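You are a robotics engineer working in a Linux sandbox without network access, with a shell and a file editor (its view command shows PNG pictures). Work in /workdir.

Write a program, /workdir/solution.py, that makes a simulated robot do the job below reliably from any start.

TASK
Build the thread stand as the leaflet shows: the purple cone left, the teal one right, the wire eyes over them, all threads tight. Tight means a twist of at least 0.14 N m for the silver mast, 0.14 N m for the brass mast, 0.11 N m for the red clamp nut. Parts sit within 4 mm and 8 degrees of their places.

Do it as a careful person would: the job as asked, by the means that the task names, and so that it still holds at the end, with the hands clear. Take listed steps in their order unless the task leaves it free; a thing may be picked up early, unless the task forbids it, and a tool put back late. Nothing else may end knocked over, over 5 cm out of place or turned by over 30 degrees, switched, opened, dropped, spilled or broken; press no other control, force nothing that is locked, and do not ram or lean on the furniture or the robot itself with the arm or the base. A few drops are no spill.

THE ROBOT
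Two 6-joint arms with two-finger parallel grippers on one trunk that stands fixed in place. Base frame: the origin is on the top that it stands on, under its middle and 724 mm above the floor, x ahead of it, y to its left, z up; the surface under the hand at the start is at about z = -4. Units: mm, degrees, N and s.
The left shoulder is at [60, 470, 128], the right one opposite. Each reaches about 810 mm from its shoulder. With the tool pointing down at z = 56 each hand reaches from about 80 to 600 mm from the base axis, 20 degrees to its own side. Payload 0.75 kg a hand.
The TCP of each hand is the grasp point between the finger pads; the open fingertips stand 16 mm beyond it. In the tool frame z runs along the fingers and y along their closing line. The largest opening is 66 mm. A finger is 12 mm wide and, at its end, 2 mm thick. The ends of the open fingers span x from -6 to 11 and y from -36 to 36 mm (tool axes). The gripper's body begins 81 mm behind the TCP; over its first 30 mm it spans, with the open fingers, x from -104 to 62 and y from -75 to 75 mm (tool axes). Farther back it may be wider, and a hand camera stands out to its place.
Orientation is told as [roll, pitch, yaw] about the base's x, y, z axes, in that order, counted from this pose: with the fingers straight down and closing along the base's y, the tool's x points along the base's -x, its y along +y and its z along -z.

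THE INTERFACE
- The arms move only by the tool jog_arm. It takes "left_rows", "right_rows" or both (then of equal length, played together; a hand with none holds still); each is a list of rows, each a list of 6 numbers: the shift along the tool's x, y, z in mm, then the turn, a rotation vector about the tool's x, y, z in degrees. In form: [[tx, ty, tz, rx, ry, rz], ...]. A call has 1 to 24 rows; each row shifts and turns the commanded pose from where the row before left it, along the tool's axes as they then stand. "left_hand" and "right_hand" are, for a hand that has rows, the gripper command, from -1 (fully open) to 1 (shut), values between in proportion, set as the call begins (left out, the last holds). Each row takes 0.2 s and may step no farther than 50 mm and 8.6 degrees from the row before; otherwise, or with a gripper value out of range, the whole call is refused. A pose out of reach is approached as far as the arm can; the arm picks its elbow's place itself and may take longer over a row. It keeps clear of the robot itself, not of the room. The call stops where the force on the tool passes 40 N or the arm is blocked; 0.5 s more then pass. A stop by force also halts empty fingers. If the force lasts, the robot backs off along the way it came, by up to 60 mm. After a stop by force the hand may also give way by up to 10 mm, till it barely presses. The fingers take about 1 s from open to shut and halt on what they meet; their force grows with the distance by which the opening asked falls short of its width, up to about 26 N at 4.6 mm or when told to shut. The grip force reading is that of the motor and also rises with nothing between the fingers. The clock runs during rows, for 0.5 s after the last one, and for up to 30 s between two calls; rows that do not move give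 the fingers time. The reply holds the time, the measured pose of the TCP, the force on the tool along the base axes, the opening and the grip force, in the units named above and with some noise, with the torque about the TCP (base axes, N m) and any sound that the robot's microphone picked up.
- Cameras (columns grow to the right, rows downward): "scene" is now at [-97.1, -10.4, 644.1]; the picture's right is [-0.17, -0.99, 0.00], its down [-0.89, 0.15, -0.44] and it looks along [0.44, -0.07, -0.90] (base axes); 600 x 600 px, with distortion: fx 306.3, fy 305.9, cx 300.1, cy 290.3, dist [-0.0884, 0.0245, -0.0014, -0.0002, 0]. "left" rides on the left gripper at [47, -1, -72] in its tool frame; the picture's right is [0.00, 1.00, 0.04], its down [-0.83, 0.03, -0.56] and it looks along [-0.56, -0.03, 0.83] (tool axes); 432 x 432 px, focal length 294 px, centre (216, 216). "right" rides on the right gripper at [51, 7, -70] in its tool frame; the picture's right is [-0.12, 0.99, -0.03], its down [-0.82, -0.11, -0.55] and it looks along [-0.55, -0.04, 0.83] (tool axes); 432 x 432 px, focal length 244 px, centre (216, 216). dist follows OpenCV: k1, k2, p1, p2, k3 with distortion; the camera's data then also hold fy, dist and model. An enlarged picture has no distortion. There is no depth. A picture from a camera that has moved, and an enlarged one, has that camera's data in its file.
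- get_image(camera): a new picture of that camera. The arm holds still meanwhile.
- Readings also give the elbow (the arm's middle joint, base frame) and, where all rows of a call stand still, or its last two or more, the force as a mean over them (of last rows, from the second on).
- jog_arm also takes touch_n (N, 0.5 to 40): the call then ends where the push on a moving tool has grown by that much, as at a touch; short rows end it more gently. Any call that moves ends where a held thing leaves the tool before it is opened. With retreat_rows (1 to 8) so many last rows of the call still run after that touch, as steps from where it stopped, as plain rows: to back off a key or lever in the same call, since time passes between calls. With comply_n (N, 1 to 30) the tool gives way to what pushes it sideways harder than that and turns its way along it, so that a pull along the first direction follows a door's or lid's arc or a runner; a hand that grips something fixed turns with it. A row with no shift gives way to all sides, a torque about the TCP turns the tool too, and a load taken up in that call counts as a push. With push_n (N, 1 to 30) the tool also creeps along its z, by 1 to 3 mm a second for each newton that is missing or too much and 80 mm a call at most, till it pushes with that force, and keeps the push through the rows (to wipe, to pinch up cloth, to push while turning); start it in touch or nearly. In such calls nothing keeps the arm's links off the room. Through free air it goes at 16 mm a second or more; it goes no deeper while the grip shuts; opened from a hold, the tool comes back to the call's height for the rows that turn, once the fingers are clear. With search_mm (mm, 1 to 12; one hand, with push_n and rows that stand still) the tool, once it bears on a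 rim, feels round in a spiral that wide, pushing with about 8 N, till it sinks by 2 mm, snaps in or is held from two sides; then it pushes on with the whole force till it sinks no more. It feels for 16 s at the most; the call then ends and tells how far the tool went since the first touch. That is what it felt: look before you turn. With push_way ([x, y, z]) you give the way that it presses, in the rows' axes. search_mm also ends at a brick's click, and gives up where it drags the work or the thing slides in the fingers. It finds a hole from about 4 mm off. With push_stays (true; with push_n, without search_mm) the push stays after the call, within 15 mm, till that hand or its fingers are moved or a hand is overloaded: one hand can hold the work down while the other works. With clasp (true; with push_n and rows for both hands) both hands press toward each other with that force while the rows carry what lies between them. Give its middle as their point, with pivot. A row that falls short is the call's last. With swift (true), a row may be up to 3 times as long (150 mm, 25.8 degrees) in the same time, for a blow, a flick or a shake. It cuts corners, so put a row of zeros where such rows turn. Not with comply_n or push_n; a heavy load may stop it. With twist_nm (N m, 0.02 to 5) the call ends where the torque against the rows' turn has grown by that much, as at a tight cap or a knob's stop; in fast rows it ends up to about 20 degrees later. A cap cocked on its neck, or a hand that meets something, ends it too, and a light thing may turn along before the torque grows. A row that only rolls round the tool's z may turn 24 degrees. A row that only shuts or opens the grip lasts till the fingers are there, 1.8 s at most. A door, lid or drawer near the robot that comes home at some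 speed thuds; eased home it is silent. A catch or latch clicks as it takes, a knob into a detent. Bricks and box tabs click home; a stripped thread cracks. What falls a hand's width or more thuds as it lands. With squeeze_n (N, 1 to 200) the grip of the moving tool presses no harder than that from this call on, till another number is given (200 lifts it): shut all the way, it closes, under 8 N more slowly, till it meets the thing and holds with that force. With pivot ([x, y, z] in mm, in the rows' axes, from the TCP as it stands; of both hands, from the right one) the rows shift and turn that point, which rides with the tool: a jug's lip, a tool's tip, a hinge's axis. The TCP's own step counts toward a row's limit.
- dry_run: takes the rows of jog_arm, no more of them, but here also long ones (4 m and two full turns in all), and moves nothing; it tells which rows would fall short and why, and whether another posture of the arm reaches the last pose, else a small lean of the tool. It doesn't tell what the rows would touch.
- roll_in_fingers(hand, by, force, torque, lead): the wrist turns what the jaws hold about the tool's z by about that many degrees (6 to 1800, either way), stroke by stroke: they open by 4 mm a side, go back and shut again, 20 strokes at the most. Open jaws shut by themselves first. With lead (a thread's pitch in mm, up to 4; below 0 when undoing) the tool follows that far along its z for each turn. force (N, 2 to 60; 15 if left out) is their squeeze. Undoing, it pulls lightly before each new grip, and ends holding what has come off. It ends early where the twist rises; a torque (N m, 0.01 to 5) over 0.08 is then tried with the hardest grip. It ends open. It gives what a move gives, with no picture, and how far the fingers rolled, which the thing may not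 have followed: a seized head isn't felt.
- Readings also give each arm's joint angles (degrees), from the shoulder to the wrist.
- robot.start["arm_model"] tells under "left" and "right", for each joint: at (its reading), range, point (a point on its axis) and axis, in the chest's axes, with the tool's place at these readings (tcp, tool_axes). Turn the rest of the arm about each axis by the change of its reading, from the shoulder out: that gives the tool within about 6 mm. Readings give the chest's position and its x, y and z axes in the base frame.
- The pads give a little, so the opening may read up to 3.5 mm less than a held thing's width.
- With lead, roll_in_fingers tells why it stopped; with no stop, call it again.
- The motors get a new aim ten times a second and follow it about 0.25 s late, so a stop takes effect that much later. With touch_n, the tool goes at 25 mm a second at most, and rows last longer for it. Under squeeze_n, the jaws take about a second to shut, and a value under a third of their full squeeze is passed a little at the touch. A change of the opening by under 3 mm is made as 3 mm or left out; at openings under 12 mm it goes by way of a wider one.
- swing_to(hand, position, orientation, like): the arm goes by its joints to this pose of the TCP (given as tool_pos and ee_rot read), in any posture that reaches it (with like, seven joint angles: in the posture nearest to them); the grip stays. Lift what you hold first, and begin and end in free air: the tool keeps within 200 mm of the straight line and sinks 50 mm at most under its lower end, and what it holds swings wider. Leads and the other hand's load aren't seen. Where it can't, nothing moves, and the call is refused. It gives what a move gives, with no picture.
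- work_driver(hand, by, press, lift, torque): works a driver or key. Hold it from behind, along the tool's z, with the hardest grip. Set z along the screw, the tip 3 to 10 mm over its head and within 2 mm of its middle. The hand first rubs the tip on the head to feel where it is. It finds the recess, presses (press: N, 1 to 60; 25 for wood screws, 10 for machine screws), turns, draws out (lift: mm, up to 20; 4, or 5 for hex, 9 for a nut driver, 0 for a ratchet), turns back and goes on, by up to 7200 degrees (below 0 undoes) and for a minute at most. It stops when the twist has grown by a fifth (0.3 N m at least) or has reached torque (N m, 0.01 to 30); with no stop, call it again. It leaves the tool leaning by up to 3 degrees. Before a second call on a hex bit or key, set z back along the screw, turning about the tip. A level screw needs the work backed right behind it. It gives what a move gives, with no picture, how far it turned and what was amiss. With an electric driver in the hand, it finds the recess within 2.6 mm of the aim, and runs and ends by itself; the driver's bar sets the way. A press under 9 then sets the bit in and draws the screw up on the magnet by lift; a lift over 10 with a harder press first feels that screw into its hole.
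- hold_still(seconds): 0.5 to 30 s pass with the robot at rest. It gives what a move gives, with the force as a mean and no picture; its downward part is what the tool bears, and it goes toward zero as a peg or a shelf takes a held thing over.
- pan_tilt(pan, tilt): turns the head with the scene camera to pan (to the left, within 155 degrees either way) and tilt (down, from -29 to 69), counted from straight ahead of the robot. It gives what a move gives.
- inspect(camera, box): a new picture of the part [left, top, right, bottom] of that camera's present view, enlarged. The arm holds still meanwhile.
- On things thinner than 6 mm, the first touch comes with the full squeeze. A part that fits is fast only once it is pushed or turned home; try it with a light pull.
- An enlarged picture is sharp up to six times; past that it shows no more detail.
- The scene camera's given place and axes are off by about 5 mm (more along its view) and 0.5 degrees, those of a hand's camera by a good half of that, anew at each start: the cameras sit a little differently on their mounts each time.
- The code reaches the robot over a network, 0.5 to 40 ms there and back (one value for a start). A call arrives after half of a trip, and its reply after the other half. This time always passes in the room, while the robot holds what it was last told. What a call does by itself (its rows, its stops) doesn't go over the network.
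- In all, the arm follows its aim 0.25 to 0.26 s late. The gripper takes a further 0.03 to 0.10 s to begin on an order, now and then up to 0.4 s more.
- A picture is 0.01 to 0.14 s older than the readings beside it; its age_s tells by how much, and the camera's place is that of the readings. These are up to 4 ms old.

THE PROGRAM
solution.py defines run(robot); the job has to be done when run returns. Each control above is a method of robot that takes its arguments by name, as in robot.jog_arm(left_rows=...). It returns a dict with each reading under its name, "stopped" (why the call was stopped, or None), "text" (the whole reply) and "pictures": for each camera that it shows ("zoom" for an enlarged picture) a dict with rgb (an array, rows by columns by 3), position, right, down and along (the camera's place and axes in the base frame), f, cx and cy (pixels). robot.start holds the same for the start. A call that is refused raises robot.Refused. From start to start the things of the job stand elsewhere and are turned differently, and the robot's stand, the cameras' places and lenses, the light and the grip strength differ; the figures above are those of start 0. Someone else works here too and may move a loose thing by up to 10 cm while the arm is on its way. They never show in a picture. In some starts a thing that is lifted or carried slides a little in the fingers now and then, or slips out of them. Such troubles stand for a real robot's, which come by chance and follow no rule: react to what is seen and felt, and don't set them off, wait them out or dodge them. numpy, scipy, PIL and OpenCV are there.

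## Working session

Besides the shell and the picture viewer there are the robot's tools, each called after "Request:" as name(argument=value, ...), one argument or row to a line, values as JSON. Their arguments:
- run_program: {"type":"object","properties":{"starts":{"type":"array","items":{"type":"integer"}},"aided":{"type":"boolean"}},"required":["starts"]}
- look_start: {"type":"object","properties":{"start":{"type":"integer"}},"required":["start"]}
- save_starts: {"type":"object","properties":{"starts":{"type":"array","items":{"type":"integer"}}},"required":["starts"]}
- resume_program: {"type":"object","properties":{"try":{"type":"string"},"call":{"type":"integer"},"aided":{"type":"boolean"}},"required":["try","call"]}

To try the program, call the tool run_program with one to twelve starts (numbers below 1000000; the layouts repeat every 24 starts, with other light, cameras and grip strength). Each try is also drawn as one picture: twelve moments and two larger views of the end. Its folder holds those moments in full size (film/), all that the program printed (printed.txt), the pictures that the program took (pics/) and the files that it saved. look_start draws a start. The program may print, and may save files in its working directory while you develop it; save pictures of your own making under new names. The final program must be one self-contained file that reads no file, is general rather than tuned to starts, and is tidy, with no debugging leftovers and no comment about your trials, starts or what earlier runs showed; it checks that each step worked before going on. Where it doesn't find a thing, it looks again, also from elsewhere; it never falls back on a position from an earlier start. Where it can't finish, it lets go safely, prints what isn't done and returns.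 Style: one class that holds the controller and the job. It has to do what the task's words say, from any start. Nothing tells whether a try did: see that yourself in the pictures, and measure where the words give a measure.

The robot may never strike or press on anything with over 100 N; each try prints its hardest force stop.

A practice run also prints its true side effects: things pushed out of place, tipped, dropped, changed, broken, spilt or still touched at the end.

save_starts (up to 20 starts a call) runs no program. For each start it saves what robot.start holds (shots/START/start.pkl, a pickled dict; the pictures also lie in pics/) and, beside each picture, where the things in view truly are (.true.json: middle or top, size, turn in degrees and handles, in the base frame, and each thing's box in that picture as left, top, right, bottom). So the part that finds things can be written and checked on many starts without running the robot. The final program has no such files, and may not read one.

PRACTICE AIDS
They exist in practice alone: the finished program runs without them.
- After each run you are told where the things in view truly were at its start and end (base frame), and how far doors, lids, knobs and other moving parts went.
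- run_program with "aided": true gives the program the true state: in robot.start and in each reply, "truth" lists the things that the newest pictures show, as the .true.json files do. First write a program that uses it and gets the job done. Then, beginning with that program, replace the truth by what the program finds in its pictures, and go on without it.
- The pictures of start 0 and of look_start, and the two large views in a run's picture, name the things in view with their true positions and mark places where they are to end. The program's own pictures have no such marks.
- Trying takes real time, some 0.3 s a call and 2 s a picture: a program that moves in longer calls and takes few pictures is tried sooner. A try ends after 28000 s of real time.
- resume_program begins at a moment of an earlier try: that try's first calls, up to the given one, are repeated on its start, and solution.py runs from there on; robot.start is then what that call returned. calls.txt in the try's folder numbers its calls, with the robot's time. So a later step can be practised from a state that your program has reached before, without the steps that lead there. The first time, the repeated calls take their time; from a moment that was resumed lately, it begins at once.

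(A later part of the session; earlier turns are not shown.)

```bash
cd /workdir && cat dev/src/c_vision.py
```

```text
    # ------------------------------------------------------------ seeing

    def view(self, camera, centre=None, radius=0):
        """A picture enlarged around a ball in the world, or a hand camera's whole picture."""
        if centre is None:
            picture = self.robot.get_image(camera=camera.name)["pictures"][camera.name]
        else:
            local = carry(inv(self.place(camera)), centre)
            depth = max(local[2], 1)
            ray = np.clip(local[:2] / depth, -1.3, 1.3)
            ray *= 1 + np.dot(camera.bulge, (ray @ ray) ** np.array([1, 2]))
            half = np.clip(radius * camera.focal / depth, camera.size / 12, camera.size / 2 - 2)
            middle = np.clip(camera.centre + camera.focal * ray, half, camera.size - half)
            box = np.r_[middle - half, middle + half].round(1).tolist()
            picture = self.robot.inspect(camera=camera.name, box=box)["pictures"]["zoom"]
        if arm := camera.holder:
            arm.reading = camera_pose(picture) @ inv(camera.link)
            arm.joints = joints_for(inv(arm.shoulder) @ arm.reading)
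        rgb = np.ascontiguousarray(picture["rgb"], np.uint8)
        return Bag(camera=camera, rgb=rgb, focal=picture["f"], fields={}, slopes=gradients(rgb),
                   centre=np.array([picture["cx"], picture["cy"]]) - 0.5,
                   light=cv2.GaussianBlur(rgb.mean(2, dtype=np.float32), (0, 0), 0.8) + 40)

    def visible(self, view, points):
        """Tells which world points are in a picture and hidden by no thing and no arm."""
        camera = self.place(view.camera)
        eye, local = camera[:3, 3], carry(inv(camera), points)
        seen = (local[:, 2] > 20) & (abs(pixels(view, local) / len(view.rgb) - 0.5) < 0.485).all(1)
        for arm in self.arms:
            balls = self.body(arm, arm.joints, hand_balls(arm.opening))
            ahead = carry(inv(camera), balls[:, :3])[:, 2] > balls[:, 3]
            seen[seen] = ~behind_balls(balls[ahead], points[seen], eye)
        for thing in self.things:
            if thing.known:
                back = inv(self.place(thing))
                inside, from_eye = carry(back, points), carry(back, eye)
                near = seen & behind_balls(np.r_[thing.middle, thing.radius][None], inside, from_eye)
                for solid in thing.solids if near.any() else ():
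                    seen[near] &= ~hides(solid, inside[near], from_eye)
        return seen

    def outlines(self, views, things, gap=5):
        """What each picture should show of each thing, as points some pixels apart."""
        found = []
        for view in views:
            eye, drawn = self.place(view.camera)[:3, 3], []
            for thing in things:
                place = self.place(thing)
                from_eye = carry(inv(place), eye)
                apart = max(gap * length(from_eye - thing.middle) / view.focal, thing.radius / 50, 1)
                points, ways = outline_of(thing.solids, from_eye, apart)
                drawn.append((points, ways, carry(place, points)))
            seen = np.split(self.visible(view, np.vstack([entry[2] for entry in drawn])),
                            np.cumsum([len(entry[0]) for entry in drawn]))
            found += [Bag(view=view, thing=thing, points=points[keep], ways=ways[keep])
                      for thing, (points, ways, _), keep in zip(things, drawn, seen) if keep.sum() > 5]
        return found

    def project(self, outlines):
        """Brings outlines into their cameras' frames, with their twists by the state."""
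        for outline in outlines:
            camera, camera_slopes = self.frame(outline.view.camera)
            place, slopes = self.frame(outline.thing)
            outline.local = carry(inv(camera) @ place, outline.points)
            outline.along = turned(inv(camera) @ place, outline.ways)
            outline.slopes = adjoint(inv(camera)) @ (slopes - camera_slopes)

    def search(self, views, things):
        """Moves the estimate to where the outlines match best, by sampling its uncertainty."""
        outlines, root = self.outlines(views, things), self.cov_root()
        self.project(outlines)
        for outline in outlines:
            stride = 1 + len(outline.local) // (30 + int(outline.thing.radius / 3))
            outline.local, outline.along = outline.local[::stride], outline.along[::stride]
            twists = (outline.slopes @ root).T[:, None]
            outline.moves = twists[..., :3] + np.cross(twists[..., 3:], outline.local)
            outline.turns = np.cross(twists[..., 3:], outline.along)
        if not outlines:
            return
        moves = np.hstack([outline.moves.reshape(len(root), -1) for outline in outlines])
        sizes, axes = np.linalg.eigh(moves @ moves.T / moves.shape[1])
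        sizes, axes = sizes[-9:], axes[:, -9:]
        mean, cov, random = np.zeros(9), np.eye(9), np.random.default_rng(0)
        for _ in range(12):
            blur = np.sqrt(sizes @ np.diag(cov))
            if blur < 0.7:
                break
            tries = random.multivariate_normal(mean, 1.5 * cov, 1500)
            score, steps = -0.5 * (tries ** 2).sum(1), tries @ axes.T
            for outline in outlines:
                score += edge_score(outline.view, outline.local + np.tensordot(steps, outline.moves, 1),
                                    outline.along + np.tensordot(steps, outline.turns, 1),
                                    np.clip(blur / 2.5, 0.8, 8)).sum(1)
            best = tries[np.argsort(-score)[:25]]
            mean, cov = best[:12].mean(0), 0.85 * np.cov(best.T) + 0.15 * cov
        self.nudge(root @ axes @ mean)

    def fit(self, views, things, reaches=(4, 2.5, 1.5)):
        """Updates the filter with the edges found near the outlines, and rates each match."""
        outlines, root = self.outlines(views, things), self.cov_root()
        total, information = np.zeros(len(root)), np.eye(len(root))
        for reach in reaches if outlines else ():
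            self.project(outlines)
            rows, offsets, strengths, wide, fine, weights = (
                np.concatenate(column) for column in zip(*(measure(item, reach) for item in outlines)))
            rows, step = rows @ root, np.zeros(len(root))
            for share in (1, 0.75, 0.5, 0.25, 0, 0):
                sigma = fine * np.maximum(wide / fine, 1) ** share
                odds = strengths * np.exp(-0.5 * ((offsets.T - rows @ step) / sigma).T ** 2)
                trust = odds.sum(1) / (odds.sum(1) + 0.15)
                wanted = (odds * offsets).sum(1) / (odds.sum(1) + 1e-12)
                weighted = rows.T * (weights * trust / sigma ** 2)
                information = np.eye(len(root)) + weighted @ rows
                step = np.linalg.solve(information, weighted @ wanted - total)
            total += step
            self.nudge(root @ step)
        self.cov = root @ np.linalg.solve(information, root.T)
        self.rate(outlines, things)

    def rate(self, outlines, things):
        """Notes for each thing how many outline points show, and which share of them on edges."""
        self.project(outlines)
        for thing in things:
            hits = [[]]
            for outline in outlines:
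                if outline.thing is thing:
                    _, offsets, strengths, _, fine, _ = measure(outline, 1)
                    hits.append((np.minimum(2 * strengths, 1) * (abs(offsets.T) < 1.8 * fine).T).max(1))
            hits = np.concatenate(hits)
            thing.shown, thing.match = len(hits), hits.sum() / max(len(hits), 1)

    def find_board(self):
        """Finds the board and the foot, which fixes the world frame."""
        view = self.view(self.head, (240, 0, 0), 560)
        camera = self.place(self.head)
        eye = camera[:3, 3] - (240, 0, 0)
        plate = prism(self.foot.solids[0].corners, 0, PLATE, FOOT_PLACE)
        points, ways = outline_of([self.board.solids[0], plate], eye, 25)
        spots = grid(np.arange(100, 450, 8), np.arange(-240, 240, 8), [7])
        best = (-np.inf, SAME)
        for yaw in np.arange(-60, 60, 2) * DEG:
            places = pose(spots) @ spin("z", yaw)
            seen = inv(camera) @ places
            scores = edge_score(view, carry(seen, points), turned(seen, ways), 6).sum(1)
            best = max(best, (scores.max(), places[scores.argmax()]), key=lambda entry: entry[0])
        self.base.value = inv(best[1])
        self.suppose(self.board, SAME, np.zeros(6))
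        self.suppose(self.foot, FOOT_PLACE, [1, 1, 0, 0, 0, DEG])
        both = [self.board, self.foot]
        self.search([view], both)
        self.fit([view], both, (12, 8, 4))
        self.fit([self.view(self.head, (0, y, 0), 170) for y in (0, 190, -190)], both)
        if min(self.board.match, self.foot.match) < 0.3:
            raise RuntimeError("the board with the foot was not found")

    def ground(self, points):
        """Height of the table, the board or the foot's plate under some points."""
        plate, on_foot = self.foot.solids[0], carry(inv(self.place(self.foot)), points)
        inside = (on_foot[..., :2] @ plate.normals.T < (plate.normals * plate.corners).sum(1)).all(-1)
        return np.where(inside, PLATE, np.where((abs(points[..., :2]) < BOARD).all(-1), 0, TABLE))

    def sightings(self, view, thing, turns):
        """Scored poses at which a picture shows a part's colour and outline, at rest."""
        camera, mask, found = self.place(view.camera), coloured(view.rgb, thing.colour), []
        spots = grid(np.arange(-290, 250, 2.5), np.arange(-560, 560, 2.5), [0])
        spots[:, 2] = self.ground(spots)
        heights = [-turned(turn, thing.cloud - thing.middle)[:, 2].min() for turn in turns]
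        local = carry(inv(camera), spots + [0, 0, heights[0]])
        wide = int((80 if thing.kind == "bar" else 16) * view.focal / np.median(length(local))) + 1
        spots = spots[values_at(cv2.blur(mask, (wide, wide)), pixels(view, local)) > 0.15]
        body = skin(thing.solids[:1], 4)
        body = 0.8 * body[::len(body) // 20] + 0.2 * body.mean(0) - thing.middle
        cells = np.floor(spots[:, :2] / 80) @ [1, 100]
        for cell, (turn, height) in product(np.unique(cells), zip(turns, heights)):
            middles = spots[cells == cell] + [0, 0, height]
            local, facing = carry(inv(camera), middles)[:, None], inv(camera) @ turn
            tint = values_at(mask, pixels(view, local + turned(facing, body))).mean(1)
            keep = tint > (0.25 if thing.radius < 40 else 0.5)
            if keep.any():
                eye = turned(inv(turn), camera[:3, 3] - middles[keep].mean(0)) + thing.middle
                points, ways = outline_of(thing.solids, eye, 5)
                shown = ~hides(thing.solids[0], points, eye)
                scores = edge_score(view, local[keep] + turned(facing, points[shown] - thing.middle),
                                    turned(facing, ways[shown]), 1.7)
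                scores = balanced(scores) * np.minimum(tint[keep], 0.7) ** 0.5
                found += [Bag(score=scores[i], view=view, middle=middles[keep][i], turn=turn)
                          for i in np.argsort(-scores)[:10]]
        return found

    def examine(self, view, thing, guess):
        """Fits a guessed pose to a picture, and slides it along the line of sight till it rests."""
        self.suppose(thing, guess, spread(3, 5), about=pose(carry(guess, thing.middle)))
        self.fit([view], [thing], (5, 3, 2))
        place, sight = self.place(thing), self.middle(thing) - self.place(view.camera)[:3, 3]
        upright = lean(place) < 8
        if upright:
            yaw = np.arctan2(place[1, 0], place[0, 0])
            place = pose(self.middle(thing)) @ spin("z", yaw) @ pose(-thing.middle)
        places = pose(np.arange(25, -25, -0.5)[:, None] * sight / min(sight[2], -30)) @ place
        clouds = carry(places, thing.cloud)
        resting = places[abs((clouds[..., 2] - self.ground(clouds)).min(1)).argmin()]
        self.suppose(thing, resting, np.r_[3, 3, 1, np.array([2, 2, 4]) * DEG] * (1 if upright else 2))
        self.fit([view], [thing])

    def find(self, thing, views):
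        """Seeks a loose part in some pictures, and tells whether it was found."""
        thing.known, thing.holder = False, None
        before, best = self.belief(), Bag(score=LIKELY, belief=None)
        others = cKDTree(np.vstack([carry(self.place(other), other.cloud) for other in self.parts
                                    if other.known] + [(0, 0, 1e4)]))
        for fallen in (False, True):
            turns, picks = attitudes(thing.kind, fallen), []
            for guess in ranked(sum((self.sightings(view, thing, turns) for view in views), [])):
                guess.place = pose(guess.middle) @ guess.turn @ pose(-thing.middle)
                if len(picks) < 16 and all(length(guess.middle - pick.middle) > 12
                                           or lean(inv(guess.turn) @ pick.turn) > 18 for pick in picks) \
                        and np.median(others.query(carry(guess.place, thing.cloud[::9]))[0]) > 5:
                    picks.append(guess)
            for pick in picks:
                self.examine(pick.view, thing, pick.place)
                pick.score, pick.place = thing.match * min(thing.shown / 30, 1), self.place(thing)
                self.believe(before)
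            for pick in ranked(picks)[:3]:
                if pick.score > best.score - 0.15:
                    close = self.view(pick.view.camera, pick.middle, thing.radius + 25)
                    self.examine(close, thing, pick.place)
                    if thing.shown > 30 and thing.match > best.score:
                        best = Bag(score=thing.match, belief=self.belief())
                    self.believe(before)
            if best.score > SURE:
                break
        thing.known = best.belief is not None
        self.believe(best.belief or before)
        return thing.known

    def overview(self):
        """Enlarged pictures of the scene camera that cover the table."""
        return [self.view(self.head, (x, y, 30), 185) for x in (-110, 90) for y in (360, 120, -120, -360)]

    def look(self, things, centre, radius, cameras, wide=()):
        """Updates the filter from enlarged pictures of a place, and from some whole pictures."""
        views = [self.view(camera) for camera in wide]
        views += [self.view(camera, centre, radius) for camera in cameras]
        self.search(views, things)
        self.fit(views, things)
        return views
```

```bash
cd /workdir && cat dev/src/d_motion.py
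```

```text
    # ------------------------------------------------------------ moving

    def command(self, control, **arguments):
        """Runs one of the robot's moving controls and takes in its readings."""
        reply = getattr(self.robot, control)(**arguments)
        for arm in self.arms:
            before = arm.joints
            self.read(arm, reply)
            keep = 0.98 * np.exp(-2 * length(arm.joints - before))
            arm.play.value = motion(keep * step_of(arm.play.value))
            self.doubt(arm.play, PLAY * np.sqrt(1 - keep ** 2), keep=keep)
        return reply

    def jog(self, arm, rows, **options):
        rows = np.round(np.asarray(rows, float), 3).tolist()
        return self.command("jog_arm", **{arm.name + "_rows": rows}, **options)

    def fingers(self, arm, opening, squeeze=200):
        order = {arm.name + "_hand": float(np.clip(1 - 2 * opening / OPEN, -1, 1))}
        return self.jog(arm, np.zeros((3, 6)), squeeze_n=squeeze, **order)

    def follow(self, arm, path, effort=1.0, **options):
        """Runs through joint readings, aiming ahead of sag and friction; returns a stop's reason."""
        longest = np.array([49, 8.5]) * (3 if options.get("swift") else 1)
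        for piece in np.array_split(path, 1 + len(path) // 23):
            aims, lead = [arm.joints - sag(arm.joints) + arm.lead], arm.lead
            for before, joints in zip([arm.joints, *piece], piece):
                most = effort * stiction(joints)
                lead = np.clip(lead + 20 * (joints - before), -most, most)
                aims.append(joints - sag(joints) + lead)
            tools = links(np.array(aims + aims[-1:]))[-1]
            rows = np.array([step_of(step) for step in inv(tools[:-1]) @ tools[1:]]) / spread(1, 1)
            rows /= np.maximum(length(rows.reshape(-1, 2, 3)) / longest, 1).max(1)[:, None]
            stopped = self.jog(arm, rows, **options)["stopped"]
            most = stiction(arm.joints) + 0.3 * DEG
            arm.lead = np.clip(sag(arm.joints) + (aims[-1] - arm.joints) * (not stopped), -most, most)
            if stopped:
                return stopped
        return None

    def glide(self, arm, goal, pace=10, **options):
        """Moves the tool straight to a world pose, by so many millimetres a row."""
        start = self.place(arm)
        count = length((step_of(inv(start) @ goal) / spread(pace, 4)).reshape(2, 3)).max()
        return self.follow(arm, self.joints_at(arm, between(start, goal, int(count) + 1)), **options)

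    def settle(self, arm, goal, within=1.0, tip=(0, 0, 10)):
        """Lets the joints creep up to a pose, till a point of the tool is near enough."""
        joints, effort, last = self.joints_at(arm, goal), np.zeros(6), np.zeros(6)
        for _ in range(10):
            error = inv(goal) @ self.place(arm)
            if length(turned(goal, carry(error, tip) - tip) * (1, 1, 0.6)) < within \
                    and length(step_of(error)[3:]) < within * DEG:
                break
            way = np.sign(joints - arm.joints) * (abs(joints - arm.joints) > NEAR_ENOUGH)
            effort, last = abs(way) * np.where(way == last, effort + 0.2, 0.5), way
            self.follow(arm, joints[None], effort)

    def load(self, arm):
        """The part that a hand holds, if any."""
        return next((part for part in self.parts if part.holder is arm), None)

    def clearance(self, arm, opening, ignore=(), alone=False):
        """A function that tells how near the arm and its load come to anything at given joints."""
        hand, load = hand_balls(opening), self.load(arm)
        if load and all(load is not thing for thing in ignore):
            cloud = carry(load.own.value, skin(load.solids, 12)) / self.scale.value
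            hand = np.vstack([hand, np.c_[cloud, np.ones(len(cloud))]])
        tree = cKDTree(np.vstack([
            carry(self.place(thing), thing.cloud) for thing in self.things
            if thing.known and all(thing is not skipped for skipped in (load, *ignore))]))
        other = self.other(arm)
        robot = np.vstack([self.body(other, other.rest if alone else other.joints, hand_balls(other.opening)),
                           FIXED_BALLS * self.scale.value])
        robot[-len(FIXED_BALLS):, :3] = carry(self.base.value, robot[-len(FIXED_BALLS):, :3])

        def gaps(joints):
            balls = self.body(arm, joints, hand)[..., len(ARM_BALLS[1]):, :]
            centres, radii = balls[..., :3], balls[..., 3]
            to_robot = cdist(centres.reshape(-1, 3), robot[:, :3]) - robot[:, 3]
            to_leaflet = (centres - (BOARD[0], 0, TABLE)) @ LEAFLET_FACING + 50 * (radii < 15)
            nearest = np.min([tree.query(centres, distance_upper_bound=80)[0], centres[..., 2] - TABLE,
                              to_robot.min(1).reshape(radii.shape), to_leaflet], 0)
            return (nearest - radii - np.clip(radii - 9, -4, 6)).min(-1)
        return gaps

    def other(self, arm):
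        return self.arms[arm is self.arms[0]]

    def sweep(self, start, end):
        """Joint readings from one posture to another, a row apart."""
        tools = links(np.linspace(start, end, 6))[-1]
        steps = np.array([step_of(step) for step in inv(tools[:-1]) @ tools[1:]]) / spread(28, 6.5)
        return np.linspace(start, end, 2 + int(5 * length(steps.reshape(-1, 3)).max()))[1:]

    def travel(self, arm, goal):
        """Takes the tool to a world pose on a way that keeps clear of everything."""
        start, end = arm.joints, self.joints_at(arm, goal)
        gaps, random = self.clearance(arm, arm.opening), np.random.default_rng(0)
        vias = np.linspace(start, end, 5).repeat(40, 0) + random.uniform(0.2, 1, (200, 1)) * DEG \
            * random.normal((0, -20, 10, 0, 0, 0), (12, 20, 20, 4, 15, 4), (200, 6))
        vias = vias[(slack(vias) > 0) & (gaps(vias) > 20)]
        nodes = np.vstack([start, end, vias[::1 + len(vias) // 30]])
        apart, at_ends = cdist(*[nodes * (3, 3, 2, 1, 1, 0.3)] * 2), gaps(nodes[:2])
        ends = links(nodes[:2])[-1][:, :3, 3]

        @cache
        def room(one, two):
            path = np.linspace(nodes[one], nodes[two], 2 * len(self.sweep(nodes[one], nodes[two])) + 3)
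            from_ends = cdist(links(path)[-1][:, :3, 3], ends)
            return (gaps(path) - np.minimum((at_ends - 2 + 0.15 * from_ends).min(1), 18)).min()

        routes = [(0, *middle, 1) for count in (0, 1, 2)
                  for middle in permutations(range(2, len(nodes)), count)]
        for route in sorted(routes, key=lambda way: apart[way[:-1], way[1:]].sum() + 0.2 * len(way)):
            if all(room(*leg) > 0 for leg in zip(route, route[1:])):
                for node in route[1:]:
                    if stopped := self.follow(arm, self.sweep(arm.joints, nodes[node])):
                        raise RuntimeError(f"the {arm.name} arm was stopped: {stopped}")
                return
        raise RuntimeError(f"the {arm.name} arm has no free way")

    def park(self, arm):
        """Takes an arm to where it waits and its camera watches the board."""
        if abs(arm.rest - arm.joints).max() > 5 * DEG:
            self.travel(arm, self.bones(arm, arm.rest)[-1])
        if arm.opening < OPEN - 4 and not self.load(arm):
            self.fingers(arm, OPEN)

    def standing(self):
        """All things whose places are known and that no hand holds."""
        return [thing for thing in self.things if thing.known and (thing.fitted or not thing.holder)]

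    def calibrate(self, arm):
        """Looks at the board in several postures, which shows the arm's errors."""
        x, y, _ = carry(inv(self.root(arm)), (0, 0, 0))
        for heading, reach, height, tilt, bank, twist in (
                (-10, 300, 230, 10, 20, 0), (10, 360, 200, 0, -15, 80), (0, 470, 190, 0, 0, 150),
                (-8, 440, 185, 5, 0, -85), (8, 430, 270, 25, 0, 0)):
            goal = self.root(arm) @ spin("z", np.arctan2(y, x) + arm.side * heading * DEG) \
                @ shift(reach, 0, height - 120) @ spin("y", -tilt * DEG) @ spin("x", bank * DEG) \
                @ spin("z", -arm.side * twist * DEG) @ DOWN
            joints = self.joints_at(arm, goal)
            if slack(joints) > 0 and self.clearance(arm, OPEN)(joints) > 30:
                self.travel(arm, goal)
                self.look(self.standing(), self.middle(self.foot), 120, [arm.camera], [arm.camera])
        self.park(arm)
```

```bash
cd /workdir && cat dev/src/e_job.py
```

```text
    # ------------------------------------------------------------ handling parts

    def cameras(self):
        return [self.head] + [arm.camera for arm in self.arms]

    def standoff(self, part):
        """The tool's shift from a grip to where the fingers are clear of the part."""
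        return shift(z=-(2 * part.middle[2] - GRIPS[part.kind].height + 30))

    def costs(self, arm, tools, gaps):
        """How awkward each series of tool poses is; infinite where it can't be done."""
        joints = self.joints_at(arm, tools)
        room, costs = slack(joints).min(0), np.full(tools.shape[1], np.inf)
        if (able := room > 0).any():
            joints = joints[:, able]
            near = gaps(joints).min(0)
            costs[able] = np.where(near > -1, 30 * np.exp(-near / 3), np.inf) + 20 / (room[able] + 1) \
                + (joints[..., 5] ** 2).max(0) / 3 + (joints[..., 3] ** 2).max(0)
        return costs

    def approach_costs(self, arm, part, tools, rise, gaps):
        """The costs of grips that are come to along the fingers and left upward, or the reverse."""
        back = self.standoff(part)
        return self.costs(arm, np.array([tools, tools @ scaled(back, 0.4), tools @ back,
                                         shift(z=rise / 2) @ tools, shift(z=rise) @ tools]), gaps)

    def plan(self, part, seat, rise):
        """The arm and the grip that suit best both to pick a part up and to lower it to a seat."""
        headings = (90, 270) if part.kind == "bar" else np.arange(0, 360, 15)
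        plans = []
        for arm in self.arms:
            gaps = self.clearance(arm, gape(GRIPS[part.kind]), ignore=[part], alone=True)
            for tilt in (0, 12, 24, 36, 48, 60, -12, -24):
                options = grips(GRIPS[part.kind], tilt, headings)
                pick = self.approach_costs(arm, part, self.place(part) @ options, 35, gaps)
                put = self.approach_costs(arm, part, seat @ options, rise + 20, gaps)
                total = pick + (put if part.kind == "bar" else put.min()) + abs(tilt - 3) / 10
                plans.append(Bag(score=-total.min(), arm=arm, grip=options[total.argmin()], tilt=tilt))
        best = ranked(plans)[0]
        if not np.isfinite(best.score):
            raise RuntimeError(f"no hand can take the {part.name} to its seat")
        return best

    def reach_in(self, arm, part, grip, spot):
        """Brings the open fingers round a part, after a close look at it."""
        back = self.standoff(part)
        self.park(self.other(arm))
        self.travel(arm, self.place(part) @ grip @ back)
        self.doubt(part.own, spread(0.7, 0.7) * (not part.fitted))
        self.look(self.standing(), self.middle(part), part.radius + 25, [self.head, arm.camera],
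                  wide=[arm.camera])
        if part.match < LIKELY:
            raise RuntimeError(f"the {part.name} is not where it was")
        goal = self.place(part) @ grip
        self.fingers(arm, gape(spot))
        self.settle(arm, goal @ back, 2)
        self.glide(arm, goal @ shift(z=-4))
        self.settle(arm, goal)

    def pick(self, part, arm, grip):
        """Grips a part, lifts it and sees how it sits in the fingers."""
        self.reach_in(arm, part, grip, GRIPS[part.kind])
        self.fingers(arm, 0)
        tool, spot = self.place(arm), (0, 0, GRIPS[part.kind].height)
        off = (carry(inv(tool) @ self.place(part), spot) - carry(inv(grip), spot)) * (1, 0, 1)
        self.suppose(part, tool @ pose(off) @ inv(grip), SLIP, arm, about=tool)
        self.glide(arm, shift(z=35) @ tool, 6)
        self.watch(part, self.middle(part), part.radius + 25)

    def watch(self, part, centre, radius, slip=0.0):
        """Looks at a held part with all cameras, and makes sure that it is still held."""
        if abs(part.holder.opening * self.scale.value[0] - GRIPS[part.kind].width + 1.5) > 5:
            raise RuntimeError(f"the {part.name} is not in the fingers")
        self.doubt(part.own, slip * SLIP, inv(part.own.value))
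        self.look([part] + self.standing(), centre, radius, self.cameras())
        if part.match < 0.3:
            raise RuntimeError(f"the {part.name} is not seen in the fingers")

    def tool_for(self, part, goal):
        """The tool's pose that puts the held part at a goal; a round one keeps its heading."""
        turn = inv(goal) @ self.place(part)
        heading = np.arctan2(turn[1, 0] - turn[0, 1], turn[0, 0] + turn[1, 1]) * (part.kind != "bar")
        return goal @ spin("z", heading) @ inv(part.own.value)

    def bring(self, part, seat, rise):
        """Carries the held part to some height over its seat."""
        arm, headings = part.holder, np.arange(0, 1 if part.kind == "bar" else 360, 10) * DEG
        tools = seat @ spin("z", headings) @ inv(part.own.value)
        gaps = self.clearance(arm, gape(GRIPS[part.kind]), ignore=[part])
        costs = self.approach_costs(arm, part, tools, rise + 15, gaps)
        if not np.isfinite(costs.min()):
            raise RuntimeError(f"the {part.name} can't reach its seat in this grip")
        self.travel(arm, shift(z=rise + 15) @ tools[costs.argmin()])
        self.watch(part, self.middle(part), part.radius + 45, slip=1)

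    def align(self, part, goal, within):
        """Steers the held part to a pose by sight."""
        for _ in range(4):
            self.settle(part.holder, self.tool_for(part, goal), 0.8 * within, part.own.value[:3, 3])
            self.watch(part, goal[:3, 3], max(part.radius, 60))
            if length((self.place(part) - goal)[:2, 3]) < within:
                break

    def height(self, part, seat):
        return (inv(seat) @ self.place(part))[2, 3]

    def insert(self, part, seat, entry, home, within):
        """Lowers the held part past the entry's height to the home height over its seat."""
        arm = part.holder
        for attempt in range(6):
            aside = spin("z", 2.4 * attempt) @ shift(0.3 * attempt) @ spin("z", -2.4 * attempt)
            self.align(part, seat @ aside @ shift(z=entry + 3), within)
            self.glide(arm, self.tool_for(part, seat @ aside @ shift(z=entry - 7)), 2)
            self.watch(part, carry(seat, (0, 0, entry)), max(part.radius, 60), slip=1)
            if self.height(part, seat) < entry - 3:
                break
            self.glide(arm, shift(z=6) @ self.place(arm), 3)
        else:
            raise RuntimeError(f"the {part.name} does not go on")
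        for height in np.linspace(entry - 7, home, 2 + int((entry - home) / 15))[1:]:
            self.glide(arm, self.tool_for(part, seat @ shift(z=height)), 4)
            if self.height(part, seat) > height + 6:
                break

    def let_go(self, arm, part, spot):
        """Opens the fingers, draws them back and looks at the part on the stand."""
        self.suppose(part, self.place(part), np.r_[1, 1, 2.5, np.ones(3) * 1.5 * DEG], self.foot)
        part.fitted = True
        self.fingers(arm, gape(spot))
        self.glide(arm, self.place(arm) @ self.standoff(part))
        self.check_stand(part)

    def check_stand(self, part):
        """Measures the stand, which may have been pushed a little, and one part of it."""
        self.doubt(self.base, [0.2, 0.2, 0, 0, 0, 0.05 * DEG])
        self.doubt(self.foot.own, [1.5, 1.5, 0, 0, 0, DEG])
        self.look(self.standing(), carry(self.place(self.foot), (0, 0, 40)), 130, self.cameras())
        self.look(self.standing(), self.middle(part), part.radius + 20, self.cameras())

    # ------------------------------------------------------------ screwing

    def arc(self, part, spot, tilts):
        """The arm and the grips for the longest clockwise stroke round a part."""
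        plans = []
        for arm, tilt in product(self.arms, tilts):
            options = grips(spot, tilt, np.arange(360, 0, -7.5))
            tools = self.place(part) @ options
            joints = self.joints_at(arm, np.array([tools, tools @ self.standoff(part)]))
            gaps = self.clearance(arm, gape(spot), ignore=[part], alone=True)
            run = longest_run((slack(joints[0]) > 4) & (gaps(joints[0]) > 1)
                              & (abs(joints[0] - np.roll(joints[0], 1, 0)).max(1) < 30 * DEG))
            doors = np.flatnonzero(slack(joints[1, run]) > 0)
            if len(run) > 8 and len(doors):
                plans.append(Bag(score=len(run) - tilt / 4, arm=arm, tilt=tilt, grips=options[run],
                                 door=doors[len(doors) // 2]))
        if not plans:
            raise RuntimeError(f"no hand can turn the {part.name}")
        return ranked(plans)[0]

    def swing(self, arc, axis, start, end, stride=1):
        """Moves the hand round a part's axis between two of the arc's grips."""
        steps = np.linspace(start, end, 1 + int(np.ceil(abs(end - start) / stride)))[1:]
        if len(steps):
            path = self.joints_at(arc.arm, axis @ arc.grips[np.rint(steps).astype(int)])
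            if stopped := self.follow(arc.arm, path, swift=True):
                raise RuntimeError(f"the {arc.arm.name} arm was stopped: {stopped}")

    def run_down(self, part, turns):
        """Screws a part down with a grip that slips once it is seated."""
        spot = GRIPS[part.kind]
        arc = self.arc(part, spot, (0, 10, 20, 30, 40))
        self.reach_in(arc.arm, part, arc.grips[arc.door], spot)
        axis, at, last, stride = self.place(part), arc.door, len(arc.grips) - 1, 1 if arc.tilt else 3
        for _ in range(int(np.ceil(turns * 360 / (7.5 * last)))):
            self.swing(arc, axis, at, 0, stride)
            self.settle(arc.arm, axis @ arc.grips[0], 1.5)
            self.fingers(arc.arm, 0, 8 if part.kind == "nut" else 200)
            self.swing(arc, axis, 0, last, stride)
            self.fingers(arc.arm, gape(spot))
            at = last
        self.swing(arc, axis, at, arc.door, stride)
        self.let_go(arc.arm, part, spot)

    def tighten(self, part):
        """Turns a part by its flutes with the hardest grip, till they force the fingers apart."""
        spot = GRIPS["nut" if part.kind == "nut" else "collar"]
        arc = self.arc(part, spot, (0, 10, 20, 30, 40) if part.kind == "nut" else (28, 38))
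        self.reach_in(arc.arm, part, arc.grips[arc.door], spot)
        axis, at, tight = self.place(part), arc.door, False
        first = max(arc.door - 8, 0)
        for _ in range(3):
            self.swing(arc, axis, at, first)
            self.settle(arc.arm, axis @ arc.grips[first])
            self.fingers(arc.arm, 0)
            narrowest = arc.arm.opening
            for at in range(first + 1, min(first + 17, len(arc.grips))):
                self.swing(arc, axis, at - 1, at)
                narrowest = min(narrowest, arc.arm.opening)
                tight |= arc.arm.opening > narrowest + 0.8
            self.fingers(arc.arm, gape(spot))
            if tight:
                break
        self.swing(arc, axis, at, arc.door)
        self.let_go(arc.arm, part, spot)
        return tight

    def mount(self, part, seat, entry, home, within):
        """Fetches a part and sets it on its seat."""
        plan = self.plan(part, seat @ shift(z=home), entry - home)
        self.pick(part, plan.arm, plan.grip)
        self.bring(part, seat @ shift(z=home), entry - home)
        self.insert(part, seat, entry, home, within)
        self.let_go(plan.arm, part, GRIPS[part.kind])

    def survey(self):
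        """Clears the view, finds the board and the parts, and learns the arms' errors."""
        for arm in self.arms:
            halfway = pose((230, arm.side * 380, 270), arm.reading[:3, :3])
            for joints in (joints_for(inv(arm.shoulder) @ halfway), arm.rest):
                self.follow(arm, self.sweep(arm.joints, joints))
        self.find_board()
        views = self.overview()
        for part in sorted(self.parts, key=lambda part: (part.kind == "silver", -part.radius)):
            self.find(part, views)
        for arm in self.arms:
            self.look(self.standing(), None, 0, [], [arm.camera])
        for arm in self.arms:
            self.calibrate(arm)
```

```bash
cd /workdir && cat dev/debug.py dev/x4.py dev/build.sh dev/tail.py
```

```text
# ---- dev layer
import os
exec(open('/workdir/dev/tools.py').read())
LOG=open('log.txt','w')
def log(*a): print(*a,file=LOG,flush=True)
class Spy:
    def __init__(s,r,n=0): s.r=r; s.n=n; s.start=r.start; s.Refused=r.Refused; s.truth=r.start.get('truth'); s.last=r.start
    def __getattr__(s,name):
        def f(**k):
            o=getattr(s.r,name)(**k); s.n+=1
            if o.get('truth'): s.truth=o['truth']
            if 'left_tool_pos' in o:
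                s.last=o
                ex=[l for l in o['text'].split('\n') if not l.startswith(('time','left_','right_','chest','head','left joints','right joints','truth'))]
                if ex or o['stopped']: log('   #%d %s: %s'%(s.n,name,' / '.join(ex)[:400] or o['stopped']))
            return o
        return f
def sp(T): return step_of(T)/spread(1,1)
class Dev(ThreadStandBuilder):
    pics=True
    def ck(s,name):
        pickle.dump({k:v for k,v in s.__dict__.items() if k!='robot'},open('ck_%s_%d.pkl'%(name,s.robot.n),'wb')); log('== ck',name,s.robot.n,'t=%.0f cpu=%.0f'%(s.robot.last['time'],time.process_time()))
    def look(s,things,*a,**k):
        before=[s.place(t) for t in things]; arms=[s.place(x) for x in s.arms]
        vs=super().look(things,*a,**k)
        log('  #%d look'%s.robot.n,' '.join('%s %d%%/%d%s'%(t.kind[:3],100*t.match,t.shown,'' if (d:=length(carry(s.place(t),t.middle)-carry(b,t.middle)))<1 else ' d%.0f'%d) for t,b in zip(things,before) if t.shown and (t.holder or t.match<.45 or t is things[0] or length(s.place(t)[:3,3]-b[:3,3])>1)),'| arms',*['%.1f'%length(s.place(x)[:3,3]-b[:3,3]) for x,b in zip(s.arms,arms)])
        if s.pics: Image.fromarray(np.hstack([overlay(s,v,500,'%d %s'%(s.robot.n,v.camera.name)) for v in vs])).save('look_%04d.jpg'%s.robot.n,quality=88)
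        return vs
    def settle(s,arm,goal,within=1.0,tip=(0,0,10)):
        s._e=[length(carry(s.place(arm),tip)-carry(goal,tip))]; s._g=(goal,tip); super().settle(arm,goal,within,tip); s._e[-1]>1.6*within and log('  settle',np.array(s._e)); s._g=None
    def follow(s,arm,*a,**k):
        r=super().follow(arm,*a,**k)
        if getattr(s,'_g',None): s._e.append(length(carry(s.place(arm),s._g[1])-carry(*s._g)))
        return r
    def rel(s,p,seat,label=''): T=inv(seat)@s.place(p); log('  ',label,p.kind,'at',T[:3,3],'tilt',T[:2,2]/DEG,*(['in hand',p.own.value[:3,3],p.own.value[:2,2]/DEG] if p.holder else []))
    def plan(s,p,*a,**k): P=super().plan(p,*a,**k); log(' plan',p.name,P.arm.name,'tilt',P.tilt,'cost %.1f'%-P.score); return P
    def arc(s,p,*a,**k): P=super().arc(p,*a,**k); log(' arc',p.name,P.arm.name,'tilt',P.tilt,'deg',7.5*(len(P.grips)-1)); return P
    def swing(s,arc,*a,**k):
        super().swing(arc,*a,**k)
        if arc.arm.opening<29: print(' w%.1f T%d F%.0f'%(arc.arm.opening,100*arc.arm.torque[2],length(arc.arm.force)),end=',',file=LOG)
    def height(s,p,seat): s.rel(p,seat,'F %s'%p.holder.force if hasattr(p.holder,'force') else ''); return super().height(p,seat)
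    def check_stand(s,p):
        super().check_stand(p); T=inv(s.place(s.foot))@s.place(p); log(' STAND',p.name,T[:3,3],'tilt',T[:2,2]/DEG,'yaw %.1f'%(np.arctan2(T[1,0],T[0,0])/DEG),'foot',sp(s.place(s.foot))[[0,1,5]])
        if s.robot.truth: tr(s,KEY[p.name],'foot',*(['guide'] if p.kind=='nut' else ['silver'] if p.kind=='brass' else []))
    def find(s,t,views):
        ok=super().find(t,views); log('  #%d find'%s.robot.n,t.name,views[0].camera.name,ok,s.middle(t),'lean %.0f'%lean(s.place(t))); return ok
    def state(s,a,label=''): log('  #%d'%s.robot.n,label,s.place(a)[:3,3],'F',a.force,'T',np.round(a.torque*100).astype(int),'w %.1f'%a.opening,'q6 %.0f'%(a.joints[5]/DEG))
    def snap(s,c,r,name):
        Image.fromarray(np.hstack([cv2.resize(s.view(x,c,r).rgb,(432,432),interpolation=cv2.INTER_AREA) for x in (s.head,s.arms[0].camera,s.arms[1].camera)])).save(name+'.png')
def resume(robot,path):
    path=glob.glob('/workdir/runs/'+path+'*.pkl')[0]
    B=Dev.__new__(Dev); B.__dict__=pickle.load(open(path,'rb')); B.robot=Spy(robot,int(path[:-4].split('_')[-1]))
    for t in B.things: t.solids=SHAPES[t.kind]
    for a in B.arms: a.rest=joints_for(shift(170,-a.side*70,122)@spin('z',-a.side*82*DEG)@spin('y',-30*DEG)@DOWN)
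    return B
def tr(B,*keys):
    B.robot.get_image(camera='scene'); log('   TRUE',[(t['name'][:9],t['centre'],t['yaw'],t['tilt']) for t in B.robot.truth or [] if any(key in t['name'] for key in keys)])
def roll(B,a,deg,step=24,**k):
    n=int(np.ceil(abs(deg)/step)); return B.jog(a,[[0,0,0,0,0,deg/n]]*n,**k)
def yaw(B,*keys):
    B.robot.get_image(camera='scene'); return [(t['yaw'],*t['centre']) for key in keys for t in B.robot.truth or [] if key in t['name']]
def steps(B):
    P=B.parts; F=lambda x,y,z: B.place(B.foot)@shift(x,y,z)
    def boss(p,s): return B.place(s)@shift(z=BOSS_TOP-s.own.value[2,3])
    return [('silver',lambda:B.mount(P[0],F(STUD_X,0,PLATE),14.3,4.5,.8)),('sdown',lambda:B.run_down(P[0],4.2)),('stight',lambda:log(B.tighten(P[0]))),
     ('brass',lambda:B.mount(P[1],B.place(P[0])@shift(z=SILVER_TOP),13.8,4,.8)),('bdown',lambda:B.run_down(P[1],4.2)),('btight',lambda:log(B.tighten(P[1]))),
     ('sp1',lambda:B.mount(P[2],F(BOSS_X,BOSS_Y,BOSS_TOP),0,-22,1)),('sp2',lambda:B.mount(P[3],F(BOSS_X,-BOSS_Y,BOSS_TOP),0,-30,1)),
     ('sa1',lambda:B.mount(P[5],boss(P[5],P[2]),118.9+P[2].own.value[2,3]-BOSS_TOP,1,1)),('sa2',lambda:B.mount(P[4],boss(P[4],P[3]),118.9+P[3].own.value[2,3]-BOSS_TOP,1,1)),
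     ('co1',lambda:B.mount(P[6],boss(P[6],P[2]),118.9+P[2].own.value[2,3]-BOSS_TOP,4,1.5)),('co2',lambda:B.mount(P[7],boss(P[7],P[3]),118.9+P[3].own.value[2,3]-BOSS_TOP,4,1.5)),
     ('bar',lambda:B.mount(P[8],pose(carry(B.place(P[1]),(0,0,BRASS_TOP)),B.place(B.foot)[:3,:3]),23.4,0,.7)),
     ('nut',lambda:B.mount(P[9],B.place(P[1])@shift(z=BRASS_TOP+BAR_TOP),11.8,3,.7)),('ndown',lambda:B.run_down(P[9],4.2)),('ntight',lambda:log(B.tighten(P[9])))]
def go(robot,ck,first,last=None):
    B=resume(robot,ck); S=steps(B); N=[n for n,_ in S]
    for n,f in S[N.index(first):N.index(last or N[-1])+1]: f(); B.ck(n)
    return B
def run(robot): go(robot,'011_start0/ck_survey','silver')
#!/bin/bash
# build.sh            -> final solution ; build.sh exp.py -> dev solution
cd /workdir
if [ -z "$1" ]; then cat dev/src/*.py dev/tail.py > solution.py; else cat dev/src/*.py dev/debug.py dev/$1 > solution.py; fi
python -m py_compile solution.py


def run(robot):
    ThreadStandBuilder(robot).build()
```

```bash
cd /workdir && ls runs/018_start0 | grep -v look_ | head -40; ls runs/018_start0 | grep look_ | tail -14; sed -n '/== ck co2/,$p' runs/018_start0/log.txt | grep -v "in hand" | cut -c1-900 | head -70
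```

```text
calls.txt
ck_bar_812.pkl
ck_bdown_355.pkl
ck_brass_278.pkl
ck_btight_405.pkl
ck_co1_711.pkl
ck_co2_761.pkl
ck_ndown_960.pkl
ck_ntight_1062.pkl
ck_nut_861.pkl
ck_sa1_596.pkl
ck_sa2_653.pkl
ck_sdown_169.pkl
ck_silver_110.pkl
ck_sp1_459.pkl
ck_sp2_537.pkl
ck_stight_218.pkl
film
film.png
log.txt
pics
printed.txt
solution.py
look_0811.jpg
look_0818.jpg
look_0831.jpg
look_0837.jpg
look_0847.jpg
look_0851.jpg
look_0857.jpg
look_0860.jpg
look_0865.jpg
look_0956.jpg
look_0959.jpg
look_0964.jpg
look_1058.jpg
look_1061.jpg
== ck co2 761 t=886 cpu=61
 plan guide bar right tilt -12 cost 9.4
  #766 look boa 90%/326 | arms 0.2 0.4
  #778 look bar 84%/660 sau 77%/42 sau 56%/63 con 82%/108 con 81%/50 | arms 0.6 0.4
  #784 look bar 80%/757 sil 80%/100 bra 82%/282 spi 49%/18 spi 66%/9 sau 62%/31 sau 68%/17 con 93%/224 con 85%/227 | arms 0.6 0.9
  settle [10.5  4.6  4.6  1.8  0.8  2.   1.2  1.   1.   2.   2.9]
  #797 look bar 85%/1026 sil 81%/11 bra 87%/303 spi 50%/6 sau 60%/25 sau 71%/21 con 87%/88 con 73%/15 | arms 0.7 0.4
  #801 look bar 86%/1019 sil 86%/15 bra 90%/290 spi 33%/6 sau 49%/25 sau 70%/24 con 88%/87 con 80%/16 | arms 0.7 0.6
  #808 look boa 91%/351 sil 76%/243 bra 89%/224 spi 53%/29 spi 64%/14 sau 75%/275 sau 68%/375 con 91%/638 con 82%/461 bar 91%/303 | arms 0.4 0.6
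  #811 look boa 69%/358 sil 86%/130 bra 86%/292 spi 50%/17 spi 64%/14 sau 45%/38 sau 57%/40 con 91%/270 con 87%/312 bar 87%/979 | arms 0.4 0.1
 STAND guide bar [ 36.6  -0.7 213.3] tilt [-0.6 -0. ] yaw 0.0 foot [45.8 -0.1  0.2]
   TRUE [('thread gu', [289.0, -38.0, 226.0], -90.0, 0), ('thread st', [280.0, -38.0, 24.0], -90.0, 0)]
== ck bar 812 t=935 cpu=68
 plan clamp nut right tilt 12 cost 5.9
  #818 look boa 76%/310 sau 78%/262 con 82%/140 | arms 0.1 0.6
  #831 look nut 73%/226 d3 sau 80%/214 con 87%/107 | arms 1.6 0.3
  #837 look nut 77%/256 sil 76%/15 bra 84%/179 spi 39%/6 sau 41%/71 con 87%/132 bar 90%/1060 | arms 0.7 0.8
  #847 look nut 77%/274 sil 85%/43 bra 85%/270 spi 44%/6 sau 46%/83 con 87%/150 bar 90%/1087 | arms 0.7 0.4
  #851 look nut 78%/270 sil 83%/43 bra 88%/254 spi 50%/6 sau 45%/83 con 88%/150 bar 89%/1060 | arms 0.7 0.6
  #857 look boa 90%/307 sil 81%/285 bra 88%/244 spi 41%/25 spi 64%/14 sau 82%/233 sau 68%/389 con 89%/603 con 89%/417 bar 82%/419 nut 79%/168 | arms 0.6 0.7
  #860 look boa 45%/11 sil 77%/9 bra 92%/206 sau 69%/42 con 97%/72 bar 90%/1097 nut 81%/527 | arms 0.4 0.1
 STAND clamp nut [ 35.9  -0.1 231.2] tilt [-0.2 -0.5] yaw 49.6 foot [45.7  0.2  0.2]
   TRUE [('thread gu', [289.0, -38.0, 226.0], -90.0, 0), ('red clamp', [316.0, -38.0, 247.0], 148.0, 0), ('thread st', [280.0, -38.0, 24.0], -90.0, 0)]
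== ck nut 861 t=977 cpu=73
 arc clamp nut right tilt 10 deg 165.0
  #865 look boa 86%/143 sil 67%/51 bra 86%/286 sau 52%/64 con 86%/130 bar 92%/806 nut 78%/478 | arms 0.1 0.2
 w23.4 T12 F8, w25.0 T11 F7, w23.5 T7 F9, w25.0 T10 F10, w23.4 T10 F10, w25.0 T8 F11, w23.5 T11 F9, w24.6 T9 F8,  settle [2.3 2.4 2.2 2.2 2.5 3.2 1.9 1.9 2.2 1.8 2.6]
 w23.5 T9 F8, w25.0 T9 F9,  #956 look boa 89%/284 sil 77%/318 bra 87%/290 spi 50%/25 spi 64%/14 sau 87%/208 sau 70%/386 con 88%/606 con 88%/363 bar 13%/409 nut 78%/163 d4 | arms 0.6 0.8
  #959 look boa 76%/10 sil 87%/16 bra 93%/251 con 80%/10 bar 19%/1032 nut 80%/528 | arms 0.3 0.2
 STAND clamp nut [ 35.6  -0.1 227.1] tilt [-0.2 -0.6] yaw 49.3 foot [45.8  0.   0.3]
   TRUE [('thread gu', [290.0, -42.0, 226.0], -82.0, 0), ('red clamp', [316.0, -38.0, 243.0], 12.0, 0), ('thread st', [280.0, -37.0, 24.0], -90.0, 0)]
== ck ndown 960 t=1170 cpu=76
 arc clamp nut right tilt 10 deg 172.5
  #964 look boa 88%/135 sil 59%/60 bra 89%/299 sau 52%/69 con 88%/134 bar 13%/798 nut 79%/479 | arms 0.1 0.4
 w23.7 T8 F11, w23.4 T5 F10, w23.2 T8 F9, w23.2 T8 F9, w23.2 T10 F9, w23.0 T4 F9, w23.0 T10 F10, w23.0 T10 F2, w23.0 T8 F5, w23.0 T7 F7, w23.0 T10 F8, w23.0 T11 F8, w23.0 T8 F8, w23.0 T8 F7, w23.0 T5 F8, w23.0 T12 F8, w24.6 T8 F7, w24.6 T7 F2, w24.6 T10 F9, w24.6 T7 F9, w24.6 T9 F8, w24.6 T14 F1, w24.6 T6 F8, w24.6 T13 F6, w24.6 T9 F2, w24.6 T11 F8, w24.6 T11 F10, w24.6 T11 F10, w24.6 T10 F10, w24.6 T7 F11, w24.6 T8 F11, w24.6 T11 F12, w24.2 T4 F12, w24.2 T9 F11, w24.2 T9 F11, w23.4 T7 F10, w23.4 T6 F8, w23.2 T4 F9, w23.0 T8 F2, w23.0 T7 F8, w23.0 T11 F3, w23.0 T10 F6, w23.0 T11 F6, w23.0 T9 F8, w23.0 T11 F8, w23.0 T11 F8, w23.0 T9 F9, w23.0 T9 F9,  #1058 look boa 91%/279 sil 78%/321 bra 88%/296 spi 64%/25 spi 71%/14 sau 81%/230 sau 68%/387 con 89%/609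 con 88%/371 bar 17%/413 nut 77%/162 d1 | arms 0.6 1.0
  #1061 look boa 74%/10 sil 88%/17 bra 92%/253 bar 22%/1014 nut 79%/522 | arms 0.2 0.1
 STAND clamp nut [ 35.5  -0.1 226.2] tilt [-0.2 -0.5] yaw 49.3 foot [45.8 -0.1  0.3]
   TRUE [('thread gu', [290.0, -42.0, 226.0], -81.0, 0), ('red clamp', [316.0, -38.0, 242.0], 16.0, 0), ('thread st', [280.0, -37.0, 24.0], -90.0, 0)]
False
== ck ntight 1062 t=1272 cpu=78
```

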